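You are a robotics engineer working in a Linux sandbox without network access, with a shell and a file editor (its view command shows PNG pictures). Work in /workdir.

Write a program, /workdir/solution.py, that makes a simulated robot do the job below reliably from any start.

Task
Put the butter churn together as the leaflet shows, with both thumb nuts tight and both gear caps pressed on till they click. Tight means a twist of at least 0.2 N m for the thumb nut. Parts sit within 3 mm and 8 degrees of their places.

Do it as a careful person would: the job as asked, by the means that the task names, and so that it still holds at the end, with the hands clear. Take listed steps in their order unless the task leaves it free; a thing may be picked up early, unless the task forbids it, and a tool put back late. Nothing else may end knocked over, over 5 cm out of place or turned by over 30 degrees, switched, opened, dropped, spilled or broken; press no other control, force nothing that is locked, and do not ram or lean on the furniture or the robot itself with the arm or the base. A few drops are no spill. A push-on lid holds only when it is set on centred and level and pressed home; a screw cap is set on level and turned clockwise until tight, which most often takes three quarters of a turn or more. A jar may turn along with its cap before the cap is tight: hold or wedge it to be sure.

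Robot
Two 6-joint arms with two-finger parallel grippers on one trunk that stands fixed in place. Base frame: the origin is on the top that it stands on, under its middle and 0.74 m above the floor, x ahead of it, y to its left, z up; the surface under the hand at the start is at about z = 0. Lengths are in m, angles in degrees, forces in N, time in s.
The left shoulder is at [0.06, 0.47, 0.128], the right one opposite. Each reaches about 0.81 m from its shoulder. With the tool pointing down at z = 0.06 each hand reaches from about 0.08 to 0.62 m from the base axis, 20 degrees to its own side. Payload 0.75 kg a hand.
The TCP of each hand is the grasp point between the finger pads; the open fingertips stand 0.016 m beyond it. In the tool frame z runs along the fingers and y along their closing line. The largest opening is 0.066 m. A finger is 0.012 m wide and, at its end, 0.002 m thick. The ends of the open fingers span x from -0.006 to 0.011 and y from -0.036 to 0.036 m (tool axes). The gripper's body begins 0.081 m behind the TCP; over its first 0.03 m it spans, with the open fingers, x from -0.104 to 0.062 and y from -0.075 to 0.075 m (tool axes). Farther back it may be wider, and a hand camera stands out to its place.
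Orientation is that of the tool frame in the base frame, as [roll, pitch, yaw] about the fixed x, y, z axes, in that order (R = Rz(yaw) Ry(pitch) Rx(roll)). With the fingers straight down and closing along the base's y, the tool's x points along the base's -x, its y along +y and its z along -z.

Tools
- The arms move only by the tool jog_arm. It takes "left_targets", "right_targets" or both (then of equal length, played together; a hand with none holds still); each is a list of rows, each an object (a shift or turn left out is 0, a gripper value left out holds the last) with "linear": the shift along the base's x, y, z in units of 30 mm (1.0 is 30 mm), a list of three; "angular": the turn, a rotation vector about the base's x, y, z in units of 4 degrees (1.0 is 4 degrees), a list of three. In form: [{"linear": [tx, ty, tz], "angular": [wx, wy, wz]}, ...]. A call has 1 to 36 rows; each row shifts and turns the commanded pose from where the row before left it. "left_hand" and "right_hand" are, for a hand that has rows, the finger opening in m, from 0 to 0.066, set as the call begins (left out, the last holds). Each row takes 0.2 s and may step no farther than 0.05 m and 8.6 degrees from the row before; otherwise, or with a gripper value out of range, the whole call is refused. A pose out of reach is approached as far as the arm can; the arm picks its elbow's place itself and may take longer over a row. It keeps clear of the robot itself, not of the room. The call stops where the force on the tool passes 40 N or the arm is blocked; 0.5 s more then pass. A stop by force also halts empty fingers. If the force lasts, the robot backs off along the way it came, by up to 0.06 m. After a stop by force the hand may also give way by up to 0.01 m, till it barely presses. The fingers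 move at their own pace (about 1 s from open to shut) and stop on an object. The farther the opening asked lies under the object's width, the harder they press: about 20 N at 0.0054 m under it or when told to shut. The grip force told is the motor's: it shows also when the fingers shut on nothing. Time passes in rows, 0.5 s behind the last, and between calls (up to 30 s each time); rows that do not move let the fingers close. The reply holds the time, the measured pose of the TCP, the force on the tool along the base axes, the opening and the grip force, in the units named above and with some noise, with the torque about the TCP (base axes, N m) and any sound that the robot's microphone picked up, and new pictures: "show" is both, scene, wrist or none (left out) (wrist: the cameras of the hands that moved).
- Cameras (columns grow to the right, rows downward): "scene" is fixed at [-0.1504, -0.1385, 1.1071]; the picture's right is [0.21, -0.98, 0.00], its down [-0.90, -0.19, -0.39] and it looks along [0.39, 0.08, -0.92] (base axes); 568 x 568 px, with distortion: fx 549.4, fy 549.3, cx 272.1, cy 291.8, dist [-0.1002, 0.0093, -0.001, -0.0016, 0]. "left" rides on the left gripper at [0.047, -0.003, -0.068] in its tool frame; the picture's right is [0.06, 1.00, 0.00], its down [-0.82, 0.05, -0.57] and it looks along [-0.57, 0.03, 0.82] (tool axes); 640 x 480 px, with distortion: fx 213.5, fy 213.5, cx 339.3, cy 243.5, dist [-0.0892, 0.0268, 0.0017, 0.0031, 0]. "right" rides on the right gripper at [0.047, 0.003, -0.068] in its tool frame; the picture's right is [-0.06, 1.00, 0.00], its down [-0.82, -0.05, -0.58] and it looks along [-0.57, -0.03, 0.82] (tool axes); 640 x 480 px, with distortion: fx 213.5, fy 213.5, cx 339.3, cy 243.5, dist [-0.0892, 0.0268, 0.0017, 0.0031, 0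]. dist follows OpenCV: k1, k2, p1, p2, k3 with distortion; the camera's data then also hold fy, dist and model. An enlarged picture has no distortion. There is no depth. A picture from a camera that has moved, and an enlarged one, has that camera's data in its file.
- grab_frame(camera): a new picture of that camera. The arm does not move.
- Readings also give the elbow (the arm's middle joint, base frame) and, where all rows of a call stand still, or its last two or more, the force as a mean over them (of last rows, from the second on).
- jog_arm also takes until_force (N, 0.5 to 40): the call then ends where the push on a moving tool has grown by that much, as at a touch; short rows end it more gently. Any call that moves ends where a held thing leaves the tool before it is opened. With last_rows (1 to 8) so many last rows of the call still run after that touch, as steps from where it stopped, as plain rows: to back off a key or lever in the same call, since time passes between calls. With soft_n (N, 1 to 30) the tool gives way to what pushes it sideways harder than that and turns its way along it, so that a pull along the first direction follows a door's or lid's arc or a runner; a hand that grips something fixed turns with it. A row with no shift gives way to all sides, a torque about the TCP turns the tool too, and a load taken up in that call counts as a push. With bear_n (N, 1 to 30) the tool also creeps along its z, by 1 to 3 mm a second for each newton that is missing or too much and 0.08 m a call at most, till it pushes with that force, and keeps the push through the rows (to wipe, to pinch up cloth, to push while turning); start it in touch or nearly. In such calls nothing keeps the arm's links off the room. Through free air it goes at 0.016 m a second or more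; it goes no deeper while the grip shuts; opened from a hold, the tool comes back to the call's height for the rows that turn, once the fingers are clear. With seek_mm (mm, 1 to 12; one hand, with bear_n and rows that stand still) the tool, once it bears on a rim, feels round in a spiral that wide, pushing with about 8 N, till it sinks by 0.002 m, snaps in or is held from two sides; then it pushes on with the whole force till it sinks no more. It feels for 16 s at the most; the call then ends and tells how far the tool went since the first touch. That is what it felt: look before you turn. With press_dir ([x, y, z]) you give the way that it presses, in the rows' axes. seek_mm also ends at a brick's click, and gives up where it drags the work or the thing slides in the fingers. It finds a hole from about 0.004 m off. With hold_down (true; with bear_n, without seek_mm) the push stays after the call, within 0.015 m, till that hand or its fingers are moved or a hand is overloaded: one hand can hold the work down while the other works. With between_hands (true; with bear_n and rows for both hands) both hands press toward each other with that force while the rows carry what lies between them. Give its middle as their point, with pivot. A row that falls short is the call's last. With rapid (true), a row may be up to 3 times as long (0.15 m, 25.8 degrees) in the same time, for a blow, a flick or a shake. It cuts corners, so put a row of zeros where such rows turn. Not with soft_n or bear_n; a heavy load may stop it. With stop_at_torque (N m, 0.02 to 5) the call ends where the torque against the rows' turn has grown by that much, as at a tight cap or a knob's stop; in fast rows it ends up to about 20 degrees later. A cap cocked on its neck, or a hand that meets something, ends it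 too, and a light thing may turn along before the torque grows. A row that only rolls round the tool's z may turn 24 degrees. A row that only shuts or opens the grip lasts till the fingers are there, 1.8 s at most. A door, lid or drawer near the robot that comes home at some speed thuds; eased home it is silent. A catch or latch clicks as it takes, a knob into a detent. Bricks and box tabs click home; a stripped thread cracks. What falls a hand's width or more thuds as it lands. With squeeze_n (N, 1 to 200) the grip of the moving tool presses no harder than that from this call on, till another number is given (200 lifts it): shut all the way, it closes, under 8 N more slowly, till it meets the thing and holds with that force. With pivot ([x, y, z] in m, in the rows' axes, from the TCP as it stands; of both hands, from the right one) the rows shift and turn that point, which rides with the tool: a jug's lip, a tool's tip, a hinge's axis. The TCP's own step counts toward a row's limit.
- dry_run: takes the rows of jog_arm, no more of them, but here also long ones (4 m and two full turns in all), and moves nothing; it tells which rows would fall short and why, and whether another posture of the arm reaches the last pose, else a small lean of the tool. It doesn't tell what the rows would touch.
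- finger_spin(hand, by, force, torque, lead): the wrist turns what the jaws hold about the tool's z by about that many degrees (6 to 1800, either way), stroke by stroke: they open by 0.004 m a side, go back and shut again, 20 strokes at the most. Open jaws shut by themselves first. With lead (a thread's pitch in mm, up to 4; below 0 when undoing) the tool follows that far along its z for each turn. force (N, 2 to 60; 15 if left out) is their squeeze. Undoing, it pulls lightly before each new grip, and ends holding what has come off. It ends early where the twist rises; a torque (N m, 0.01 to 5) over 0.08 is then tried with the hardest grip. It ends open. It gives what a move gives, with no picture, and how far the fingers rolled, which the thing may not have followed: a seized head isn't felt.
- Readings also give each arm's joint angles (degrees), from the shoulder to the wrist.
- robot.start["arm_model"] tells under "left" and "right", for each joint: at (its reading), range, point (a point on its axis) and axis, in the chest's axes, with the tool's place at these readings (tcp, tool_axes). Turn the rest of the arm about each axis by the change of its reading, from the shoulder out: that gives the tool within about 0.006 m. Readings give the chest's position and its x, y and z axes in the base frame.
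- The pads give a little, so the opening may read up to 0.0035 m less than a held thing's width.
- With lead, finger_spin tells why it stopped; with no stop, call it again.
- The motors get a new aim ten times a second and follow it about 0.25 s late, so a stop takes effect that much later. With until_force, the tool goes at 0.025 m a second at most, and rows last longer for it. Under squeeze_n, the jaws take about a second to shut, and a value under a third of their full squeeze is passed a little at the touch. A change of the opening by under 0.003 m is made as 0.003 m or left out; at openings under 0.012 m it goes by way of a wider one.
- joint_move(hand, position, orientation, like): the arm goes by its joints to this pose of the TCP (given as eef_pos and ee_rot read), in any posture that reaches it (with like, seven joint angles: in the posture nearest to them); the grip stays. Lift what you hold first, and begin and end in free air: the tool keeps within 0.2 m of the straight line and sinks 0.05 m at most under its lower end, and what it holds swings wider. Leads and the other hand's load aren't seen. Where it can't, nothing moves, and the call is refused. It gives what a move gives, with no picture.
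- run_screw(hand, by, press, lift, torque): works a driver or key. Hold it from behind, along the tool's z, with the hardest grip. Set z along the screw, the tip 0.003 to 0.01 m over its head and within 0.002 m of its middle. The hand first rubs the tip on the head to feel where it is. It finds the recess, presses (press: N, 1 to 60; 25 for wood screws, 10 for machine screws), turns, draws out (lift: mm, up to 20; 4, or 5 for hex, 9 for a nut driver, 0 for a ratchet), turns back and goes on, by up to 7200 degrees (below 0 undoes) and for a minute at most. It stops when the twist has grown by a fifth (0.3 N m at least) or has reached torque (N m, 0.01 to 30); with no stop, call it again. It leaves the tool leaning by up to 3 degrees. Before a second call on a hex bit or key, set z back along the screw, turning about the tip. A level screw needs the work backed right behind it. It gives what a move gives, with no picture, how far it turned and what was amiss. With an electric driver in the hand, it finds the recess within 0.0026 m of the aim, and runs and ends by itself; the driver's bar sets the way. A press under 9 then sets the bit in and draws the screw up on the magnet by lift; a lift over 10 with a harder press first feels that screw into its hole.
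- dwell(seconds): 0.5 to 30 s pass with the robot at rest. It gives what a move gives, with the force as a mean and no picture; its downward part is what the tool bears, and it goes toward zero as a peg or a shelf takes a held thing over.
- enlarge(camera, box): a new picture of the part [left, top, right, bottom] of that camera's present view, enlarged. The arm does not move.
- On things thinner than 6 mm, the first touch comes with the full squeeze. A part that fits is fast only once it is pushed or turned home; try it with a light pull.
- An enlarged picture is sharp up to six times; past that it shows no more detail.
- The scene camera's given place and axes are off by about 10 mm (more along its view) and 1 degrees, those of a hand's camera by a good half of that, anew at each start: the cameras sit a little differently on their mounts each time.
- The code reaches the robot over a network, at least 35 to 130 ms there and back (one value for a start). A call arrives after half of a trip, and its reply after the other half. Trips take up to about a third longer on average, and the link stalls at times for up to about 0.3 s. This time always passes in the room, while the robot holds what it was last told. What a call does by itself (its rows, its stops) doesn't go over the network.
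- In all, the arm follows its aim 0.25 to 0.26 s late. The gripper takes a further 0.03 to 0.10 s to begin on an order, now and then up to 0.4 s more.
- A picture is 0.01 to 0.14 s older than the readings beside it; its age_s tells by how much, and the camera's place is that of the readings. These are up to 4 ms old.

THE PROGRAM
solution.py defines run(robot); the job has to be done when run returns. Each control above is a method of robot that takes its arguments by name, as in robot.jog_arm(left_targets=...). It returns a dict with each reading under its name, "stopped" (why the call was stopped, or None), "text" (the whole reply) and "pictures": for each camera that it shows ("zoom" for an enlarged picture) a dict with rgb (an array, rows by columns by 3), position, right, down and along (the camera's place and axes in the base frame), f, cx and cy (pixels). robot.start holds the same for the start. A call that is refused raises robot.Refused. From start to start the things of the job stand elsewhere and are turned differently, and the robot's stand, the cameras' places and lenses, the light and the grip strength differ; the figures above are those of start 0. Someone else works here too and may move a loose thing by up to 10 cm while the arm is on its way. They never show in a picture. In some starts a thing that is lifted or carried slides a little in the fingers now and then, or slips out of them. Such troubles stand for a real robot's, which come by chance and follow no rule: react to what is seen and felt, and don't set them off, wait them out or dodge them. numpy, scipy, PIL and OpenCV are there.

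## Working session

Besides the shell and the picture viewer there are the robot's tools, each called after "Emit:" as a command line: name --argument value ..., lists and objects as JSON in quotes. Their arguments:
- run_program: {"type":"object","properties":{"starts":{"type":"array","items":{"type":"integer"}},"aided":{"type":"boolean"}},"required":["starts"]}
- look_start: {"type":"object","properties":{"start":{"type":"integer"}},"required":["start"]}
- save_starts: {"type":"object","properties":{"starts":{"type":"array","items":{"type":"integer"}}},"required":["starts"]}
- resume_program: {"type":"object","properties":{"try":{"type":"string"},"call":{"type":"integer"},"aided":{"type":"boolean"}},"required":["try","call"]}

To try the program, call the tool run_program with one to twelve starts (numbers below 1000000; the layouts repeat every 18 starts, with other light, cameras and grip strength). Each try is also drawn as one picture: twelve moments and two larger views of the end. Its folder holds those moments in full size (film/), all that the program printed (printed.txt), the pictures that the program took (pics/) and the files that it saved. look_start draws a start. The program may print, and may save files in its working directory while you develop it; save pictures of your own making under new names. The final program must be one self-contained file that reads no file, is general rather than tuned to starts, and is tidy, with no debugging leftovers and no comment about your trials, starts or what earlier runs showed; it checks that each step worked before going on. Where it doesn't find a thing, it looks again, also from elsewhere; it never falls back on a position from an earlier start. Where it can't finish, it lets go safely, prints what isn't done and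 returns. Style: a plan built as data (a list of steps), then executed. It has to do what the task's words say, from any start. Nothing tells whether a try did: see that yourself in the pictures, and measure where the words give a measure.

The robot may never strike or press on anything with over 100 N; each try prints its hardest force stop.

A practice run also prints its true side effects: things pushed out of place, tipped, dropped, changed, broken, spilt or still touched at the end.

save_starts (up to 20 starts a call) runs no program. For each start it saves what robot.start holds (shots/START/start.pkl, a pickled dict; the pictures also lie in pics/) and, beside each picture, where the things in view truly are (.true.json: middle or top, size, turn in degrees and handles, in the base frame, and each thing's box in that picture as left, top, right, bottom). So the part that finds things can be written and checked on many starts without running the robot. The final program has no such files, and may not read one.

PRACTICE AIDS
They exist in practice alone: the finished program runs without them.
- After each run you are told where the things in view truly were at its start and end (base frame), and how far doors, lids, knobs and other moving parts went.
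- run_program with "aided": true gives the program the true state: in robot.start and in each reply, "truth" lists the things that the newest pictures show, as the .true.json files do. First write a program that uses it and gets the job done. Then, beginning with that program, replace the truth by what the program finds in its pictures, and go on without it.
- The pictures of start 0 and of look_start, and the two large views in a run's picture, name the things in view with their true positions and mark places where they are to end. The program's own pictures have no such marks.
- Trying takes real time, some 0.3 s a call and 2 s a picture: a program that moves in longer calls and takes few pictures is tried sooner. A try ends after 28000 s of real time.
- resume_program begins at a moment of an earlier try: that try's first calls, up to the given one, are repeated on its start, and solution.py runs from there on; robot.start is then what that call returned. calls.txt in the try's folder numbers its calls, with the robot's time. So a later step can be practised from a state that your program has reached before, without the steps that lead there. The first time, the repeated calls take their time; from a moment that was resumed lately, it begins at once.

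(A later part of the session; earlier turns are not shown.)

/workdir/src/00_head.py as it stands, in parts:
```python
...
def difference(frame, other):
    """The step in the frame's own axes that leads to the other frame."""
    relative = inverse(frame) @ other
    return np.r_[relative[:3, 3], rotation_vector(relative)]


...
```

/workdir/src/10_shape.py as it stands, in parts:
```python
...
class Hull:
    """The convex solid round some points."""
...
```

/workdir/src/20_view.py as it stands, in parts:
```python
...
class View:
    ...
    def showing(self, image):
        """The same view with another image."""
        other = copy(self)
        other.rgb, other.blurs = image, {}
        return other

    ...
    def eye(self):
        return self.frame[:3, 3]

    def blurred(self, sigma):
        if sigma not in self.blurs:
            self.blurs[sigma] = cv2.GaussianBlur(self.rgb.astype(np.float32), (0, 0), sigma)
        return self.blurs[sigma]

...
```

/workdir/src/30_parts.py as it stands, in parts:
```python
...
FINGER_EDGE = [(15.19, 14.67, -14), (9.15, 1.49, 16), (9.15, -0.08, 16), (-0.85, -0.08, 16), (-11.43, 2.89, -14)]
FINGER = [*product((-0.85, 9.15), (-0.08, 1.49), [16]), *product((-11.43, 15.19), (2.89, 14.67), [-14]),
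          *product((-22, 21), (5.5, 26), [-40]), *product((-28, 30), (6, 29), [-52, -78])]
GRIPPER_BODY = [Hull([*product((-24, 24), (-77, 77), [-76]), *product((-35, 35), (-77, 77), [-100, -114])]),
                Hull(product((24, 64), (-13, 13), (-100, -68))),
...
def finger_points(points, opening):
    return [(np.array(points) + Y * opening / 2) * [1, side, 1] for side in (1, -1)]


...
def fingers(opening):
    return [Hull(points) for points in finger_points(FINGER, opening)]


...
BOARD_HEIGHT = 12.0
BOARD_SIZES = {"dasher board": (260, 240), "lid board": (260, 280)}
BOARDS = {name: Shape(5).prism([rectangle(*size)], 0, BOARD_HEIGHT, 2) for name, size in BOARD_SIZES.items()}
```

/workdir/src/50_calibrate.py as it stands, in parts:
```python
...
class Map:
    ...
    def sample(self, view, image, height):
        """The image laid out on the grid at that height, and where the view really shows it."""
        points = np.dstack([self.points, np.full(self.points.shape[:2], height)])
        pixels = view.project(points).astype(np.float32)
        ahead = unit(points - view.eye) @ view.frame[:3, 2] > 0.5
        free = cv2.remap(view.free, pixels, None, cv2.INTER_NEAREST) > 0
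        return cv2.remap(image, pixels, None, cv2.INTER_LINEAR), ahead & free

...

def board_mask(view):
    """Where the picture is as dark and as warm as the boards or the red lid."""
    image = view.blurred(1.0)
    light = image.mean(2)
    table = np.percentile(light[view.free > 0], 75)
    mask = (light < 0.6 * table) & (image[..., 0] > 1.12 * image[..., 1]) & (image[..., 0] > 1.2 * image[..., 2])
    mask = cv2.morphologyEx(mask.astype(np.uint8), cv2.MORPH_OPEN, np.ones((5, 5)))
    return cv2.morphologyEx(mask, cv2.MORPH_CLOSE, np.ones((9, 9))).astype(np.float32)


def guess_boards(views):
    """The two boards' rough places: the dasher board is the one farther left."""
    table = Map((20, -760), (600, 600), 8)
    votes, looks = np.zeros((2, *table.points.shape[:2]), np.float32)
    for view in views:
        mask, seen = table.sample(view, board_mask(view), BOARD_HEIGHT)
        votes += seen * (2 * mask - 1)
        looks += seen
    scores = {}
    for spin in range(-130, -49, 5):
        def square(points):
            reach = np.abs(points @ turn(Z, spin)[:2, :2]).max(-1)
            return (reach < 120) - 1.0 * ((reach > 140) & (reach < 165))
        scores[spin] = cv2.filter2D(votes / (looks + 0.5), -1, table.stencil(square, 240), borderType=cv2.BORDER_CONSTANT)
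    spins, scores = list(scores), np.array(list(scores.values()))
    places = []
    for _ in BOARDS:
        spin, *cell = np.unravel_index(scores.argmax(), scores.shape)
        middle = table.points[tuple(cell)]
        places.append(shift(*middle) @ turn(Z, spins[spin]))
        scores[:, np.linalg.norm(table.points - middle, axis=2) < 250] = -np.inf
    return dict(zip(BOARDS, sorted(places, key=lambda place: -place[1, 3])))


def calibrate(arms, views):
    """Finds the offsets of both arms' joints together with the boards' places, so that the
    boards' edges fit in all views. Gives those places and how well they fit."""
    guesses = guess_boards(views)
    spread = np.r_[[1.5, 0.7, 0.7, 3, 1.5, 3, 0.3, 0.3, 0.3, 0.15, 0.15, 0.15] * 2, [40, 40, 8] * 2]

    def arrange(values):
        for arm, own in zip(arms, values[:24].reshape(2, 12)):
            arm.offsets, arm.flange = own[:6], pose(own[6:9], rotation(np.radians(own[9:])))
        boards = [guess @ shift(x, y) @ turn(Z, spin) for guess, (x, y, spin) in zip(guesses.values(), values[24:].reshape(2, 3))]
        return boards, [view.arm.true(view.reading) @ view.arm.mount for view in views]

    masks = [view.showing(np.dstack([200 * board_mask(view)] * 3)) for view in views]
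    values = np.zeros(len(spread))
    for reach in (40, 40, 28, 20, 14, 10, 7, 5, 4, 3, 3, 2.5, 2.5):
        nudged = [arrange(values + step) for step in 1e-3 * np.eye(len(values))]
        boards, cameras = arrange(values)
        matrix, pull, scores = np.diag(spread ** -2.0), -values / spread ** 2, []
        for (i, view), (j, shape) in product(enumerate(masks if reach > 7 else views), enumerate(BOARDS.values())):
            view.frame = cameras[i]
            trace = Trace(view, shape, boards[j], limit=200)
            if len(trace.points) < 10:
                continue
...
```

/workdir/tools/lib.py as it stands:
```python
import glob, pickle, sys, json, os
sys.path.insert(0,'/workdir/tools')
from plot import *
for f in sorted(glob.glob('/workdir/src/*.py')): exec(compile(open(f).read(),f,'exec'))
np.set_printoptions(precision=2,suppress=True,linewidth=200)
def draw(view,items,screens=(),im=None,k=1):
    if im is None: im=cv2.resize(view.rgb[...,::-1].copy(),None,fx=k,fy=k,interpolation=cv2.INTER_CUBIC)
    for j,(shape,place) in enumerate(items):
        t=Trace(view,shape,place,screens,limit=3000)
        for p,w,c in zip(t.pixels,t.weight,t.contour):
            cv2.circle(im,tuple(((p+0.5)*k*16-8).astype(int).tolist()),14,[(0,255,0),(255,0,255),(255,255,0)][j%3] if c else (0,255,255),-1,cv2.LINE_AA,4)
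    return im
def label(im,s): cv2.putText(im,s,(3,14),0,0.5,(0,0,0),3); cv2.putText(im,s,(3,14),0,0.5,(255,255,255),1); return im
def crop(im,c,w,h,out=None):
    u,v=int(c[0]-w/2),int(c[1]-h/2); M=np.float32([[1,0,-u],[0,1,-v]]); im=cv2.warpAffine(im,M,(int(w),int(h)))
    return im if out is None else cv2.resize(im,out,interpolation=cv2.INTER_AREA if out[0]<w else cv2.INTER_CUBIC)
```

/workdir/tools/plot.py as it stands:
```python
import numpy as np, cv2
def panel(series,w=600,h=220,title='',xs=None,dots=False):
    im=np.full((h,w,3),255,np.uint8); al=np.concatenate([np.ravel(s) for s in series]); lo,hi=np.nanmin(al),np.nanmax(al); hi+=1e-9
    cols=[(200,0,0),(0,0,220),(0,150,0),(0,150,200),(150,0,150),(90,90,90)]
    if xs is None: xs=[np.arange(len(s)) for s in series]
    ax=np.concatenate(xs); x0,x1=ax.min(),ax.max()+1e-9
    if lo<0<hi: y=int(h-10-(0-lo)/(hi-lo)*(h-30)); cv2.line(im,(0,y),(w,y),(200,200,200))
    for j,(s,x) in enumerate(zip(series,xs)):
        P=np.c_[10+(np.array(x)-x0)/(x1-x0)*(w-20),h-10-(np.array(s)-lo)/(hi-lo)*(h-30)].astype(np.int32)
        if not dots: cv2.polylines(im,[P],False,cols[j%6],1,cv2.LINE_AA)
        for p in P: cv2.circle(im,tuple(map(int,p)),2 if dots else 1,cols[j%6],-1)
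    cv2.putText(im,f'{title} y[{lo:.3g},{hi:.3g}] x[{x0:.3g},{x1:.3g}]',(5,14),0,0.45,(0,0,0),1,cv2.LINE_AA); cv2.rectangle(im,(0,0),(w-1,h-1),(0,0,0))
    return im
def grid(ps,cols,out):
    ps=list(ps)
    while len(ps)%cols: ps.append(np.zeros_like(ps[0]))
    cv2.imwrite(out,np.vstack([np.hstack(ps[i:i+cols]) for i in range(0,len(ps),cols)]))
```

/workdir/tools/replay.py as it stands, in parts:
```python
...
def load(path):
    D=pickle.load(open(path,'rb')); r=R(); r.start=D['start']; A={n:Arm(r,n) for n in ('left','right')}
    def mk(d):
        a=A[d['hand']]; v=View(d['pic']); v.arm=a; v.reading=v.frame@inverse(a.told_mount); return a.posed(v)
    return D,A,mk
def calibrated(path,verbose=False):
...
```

```bash
cd /workdir && python3 - <<'E'
p='/workdir/src/30_parts.py'; s=open(p).read()
a=s.index('FINGER = ['); b=s.index('GRIPPER_BODY')
s=s[:a]+'''FINGER = [(16, (-0.85, 9.15), (-0.08, 1.49)), (-14, (-11.43, 15.19), (2.89, 14.67)), (-36, (-20, 20), (5, 25)),
          (-50, (-28, 30), (6, 29)), (-78, (-28, 30), (6, 29))]
'''+s[b:]
s=s.replace('''    return [Hull(points) for points in finger_points(FINGER, opening)]''','''    levels = [list(product(xs, ys, [z])) for z, xs, ys in FINGER]
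    return [Hull(points) for part in (levels[:3], levels[2:]) for points in finger_points(sum(part, []), opening)]''')
open(p,'w').write(s)
p='/workdir/src/50_calibrate.py'; s=open(p).read()
a=s.index('def board_mask'); b=s.index('def guess_boards')
s=s[:a]+'''def board_view(view):
    """The view with the boards in white on black; the red lid counts as hiding them."""
    image = view.blurred(1.0)
    red, green, blue = np.moveaxis(image, 2, 0)
    light = image.mean(2)
    mask = (light < 0.6 * np.percentile(light[view.free > 0], 75)) & (red > 1.12 * green) & (red > 1.2 * blue)
    mask = cv2.morphologyEx(mask.astype(np.uint8), cv2.MORPH_OPEN, np.ones((5, 5)))
    mask = cv2.morphologyEx(mask, cv2.MORPH_CLOSE, np.ones((9, 9)))
    result = view.showing(np.dstack([200 * mask] * 3))
    result.free = view.free * cv2.erode((red < 2.5 * green + 15).astype(np.uint8), np.ones((13, 13)))
    return result


'''+s[b:]
s=s.replace('''table.sample(view, board_mask(view), BOARD_HEIGHT)
        votes += seen * (2 * mask - 1)''','''table.sample(view, view.rgb[..., 0], BOARD_HEIGHT)
        votes += seen * (mask / 100 - 1)''')
s=s.replace('''    guesses = guess_boards(views)
''','''    masks = [board_view(view) for view in views]
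    guesses = guess_boards(masks)
''').replace('''    masks = [view.showing(np.dstack([200 * board_mask(view)] * 3)) for view in views]
''','')
s=s.replace('(40, 40, 28, 20, 14, 10, 7, 5, 4, 3, 3, 2.5, 2.5)','(40, 40, 28, 20, 14, 14, 10, 10, 8, 6, 5, 4, 3, 3, 2.5, 2.5)')
open(p,'w').write(s)
E
cat > /tmp/t.py <<'E'
exec(open('/workdir/tools/replay.py').read())
src=open('src/50_calibrate.py').read()
for name,rep in (('base',None),('loose','3, 3, 3, 1, 1, 1')):
    exec(src if rep is None else src.replace('0.3, 0.3, 0.3, 0.15, 0.15, 0.15',rep))
    c0=calibrate; sc=[]
    def calibrate(a,v): r=c0(a,v); sc.append(r[1]); return r
    F=[]
    for p in sorted(glob.glob('runs/009*/survey.pkl')):
        D,A,V,boards=calibrated(p); F.append(np.r_[[difference(np.eye(4),a.flange)*[1,1,1,57.3,57.3,57.3] for a in A.values()]].ravel())
        t=[x for x in D['start']['truth'] if x['name']=='lid board'][0]
        print(p[9:16],'%.3f'%sc[-1],F[-1],boards['lid board'][:2,3]-np.array(t['centre'][:2])*1e3)
    print(name,np.mean(F,0),np.std(F,0))
E
python3 /tmp/t.py
```

```text
start0/ 0.881 [-0.28  0.   -0.01  0.14 -0.18 -0.   -0.17  0.23 -0.03 -0.22 -0.13  0.01] [ 3.41 -2.49]
start1/ 0.854 [-0.33  0.08 -0.01  0.09 -0.06 -0.   -0.26  0.29 -0.07 -0.33 -0.11 -0.  ] [-2.25 -3.08]
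start10 0.825 [-0.17  0.08 -0.02  0.14 -0.04  0.   -0.19  0.22  0.01 -0.21 -0.09  0.01] [8.48 1.75]
start12 0.892 [-0.02  0.11 -0.01  0.16  0.04  0.   -0.1   0.33 -0.03 -0.33 -0.02 -0.01] [ 5.48 -2.38]
start14 0.841 [ 0.02 -0.1  -0.03  0.2   0.18  0.   -0.04  0.23 -0.01 -0.21  0.01  0.  ] [3.04 0.56]
start2/ 0.872 [-0.24  0.16 -0.02  0.04 -0.14  0.01 -0.23  0.17 -0.01 -0.28 -0.19 -0.  ] [4.72 2.75]
start3/ 0.792 [ 0.07  0.03 -0.01  0.25  0.04  0.   -0.1   0.27 -0.03 -0.26  0.05  0.01] [-5.86 -3.46]
start4/ 0.877 [-0.08 -0.04  0.    0.21  0.02  0.    0.    0.18  0.01 -0.18 -0.    0.  ] [12.5  -0.19]
start7/ 0.792 [-0.06 -0.02 -0.01  0.14 -0.06 -0.   -0.08  0.07  0.   -0.25 -0.04  0.  ] [7.48 0.46]
base [-0.12  0.03 -0.01  0.15 -0.02  0.   -0.13  0.22 -0.02 -0.25 -0.06  0.  ] [0.13 0.08 0.01 0.06 0.1  0.01 0.08 0.07 0.02 0.05 0.07 0.01]
start0/ 0.891 [-1.18  0.43  0.11  0.21 -0.09 -0.18 -0.5   0.84 -1.12 -0.17 -0.11  0.22] [ 3.67 -2.25]
start1/ 0.881 [-1.8   0.6   0.21  0.16  0.15 -0.13 -1.19  0.77 -2.25 -0.32  0.02 -0.03] [-1.67 -2.85]
start10 0.838 [-0.94  0.8  -0.67  0.25  0.06  0.08 -1.25  0.89  1.2  -0.14  0.07  0.49] [8.84 1.81]
start12 0.905 [-0.15  1.3  -0.23  0.35  0.04  0.   -0.45  1.23 -1.24 -0.24  0.02 -0.34] [ 5.66 -1.9 ]
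start14 0.845 [-0.12 -0.36 -0.97  0.19  0.24  0.05 -0.34  1.38  0.05 -0.11  0.04  0.17] [3.57 0.77]
start2/ 0.885 [-0.96  0.97 -0.18  0.15 -0.07  0.53 -1.1   0.25  0.13 -0.31 -0.11 -0.03] [4.92 2.75]
start3/ 0.806 [ 0.4   1.   -0.21  0.43 -0.02  0.06 -0.71  1.06 -0.83 -0.19  0.16  0.28] [-5.51 -2.9 ]
start4/ 0.882 [-0.5   0.31  0.5   0.27  0.05  0.16 -0.05  0.92  0.61 -0.12  0.03  0.15] [12.7   0.03]
start7/ 0.780 [-0.11  0.45 -0.66  0.23 -0.08 -0.15  0.23 -1.04  0.16 -0.58 -0.05  0.02] [ 8.85 -0.39]
loose [-0.6   0.61 -0.23  0.25  0.03  0.05 -0.59  0.7  -0.36 -0.24  0.01  0.1 ] [0.64 0.46 0.44 0.09 0.11 0.2  0.49 0.68 1.01 0.14 0.08 0.22]
```

```bash
cd /workdir && df -h . | tail -1; du -sh runs; ls runs/009_start7/pics | head -8; ls runs/009_start7/pics | wc -l; cat runs/009_start7/calls.txt | head -8; cat > /tmp/t.py <<'E'
exec(open('/workdir/tools/lib.py').read())
D=pickle.load(open('runs/007_start2/geo.pkl','rb')); print([(i,d['tag']) for i,d in enumerate(D)])
idx=[i for i,d in enumerate(D) if any(k in str(d['tag']) for k in ('stand','shaft','lid','wheel'))][:16]
grid([label(cv2.resize(D[i]['pic']['rgb'][...,::-1],(480,360)),str(i)) for i in idx],4,'/tmp/p.png')
E
python3 /tmp/t.py
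```

```text
/dev/vda        252G  2.5G   79G   4% /
1.1G	runs
000_left.json
000_left.png
000_right.json
000_right.png
000_scene.json
000_scene.png
004_scene.json
004_scene.png
64
1 3.4 s jog_arm
2 6.4 s jog_arm
3 6.4 s grab_frame
4 7.4 s jog_arm
5 7.4 s grab_frame
6 7.5 s enlarge
7 7.6 s enlarge
8 10.5 s jog_arm
[(0, 'raw'), (1, 'spacer'), (2, 'paddle'), (3, 'shaft'), (4, 'shaft'), (5, 'shaft'), (6, 'capside'), (7, 'raw'), (8, 'paddle'), (9, 'paddle'), (10, 'spacer'), (11, 'shaft'), (12, 'raw'), (13, 'bushing'), (14, 'cap'), (15, 'raw'), (16, 'bushing'), (17, 'cap'), (18, 'raw'), (19, 'spacer'), (20, 'raw'), (21, 'capside'), (22, 'shaft'), (23, 'raw'), (24, 'stand'), (25, 'stand'), (26, 'raw'), (27, 'stand'), (28, 'stand'), (29, 'stand'), (30, 'raw'), (31, 'stand'), (32, 'stand'), (33, 'stand'), (34, 'stand'), (35, 'raw'), (36, 'nut'), (37, 'wheel'), (38, 'raw'), (39, 'wheel'), (40, 'lid'), (41, 'lid'), (42, 'raw'), (43, 'lid'), (44, 'lid'), (45, 'lid'), (46, 'lid'), (47, 'raw'), (48, 'lid'), (49, 'lid'), (50, 'raw'), (51, 'gear'), (52, 'nut'), (53, 'raw'), (54, 'gear'), (55, 'nut'), (56, 'raw'), (57, 'wheel')]
```

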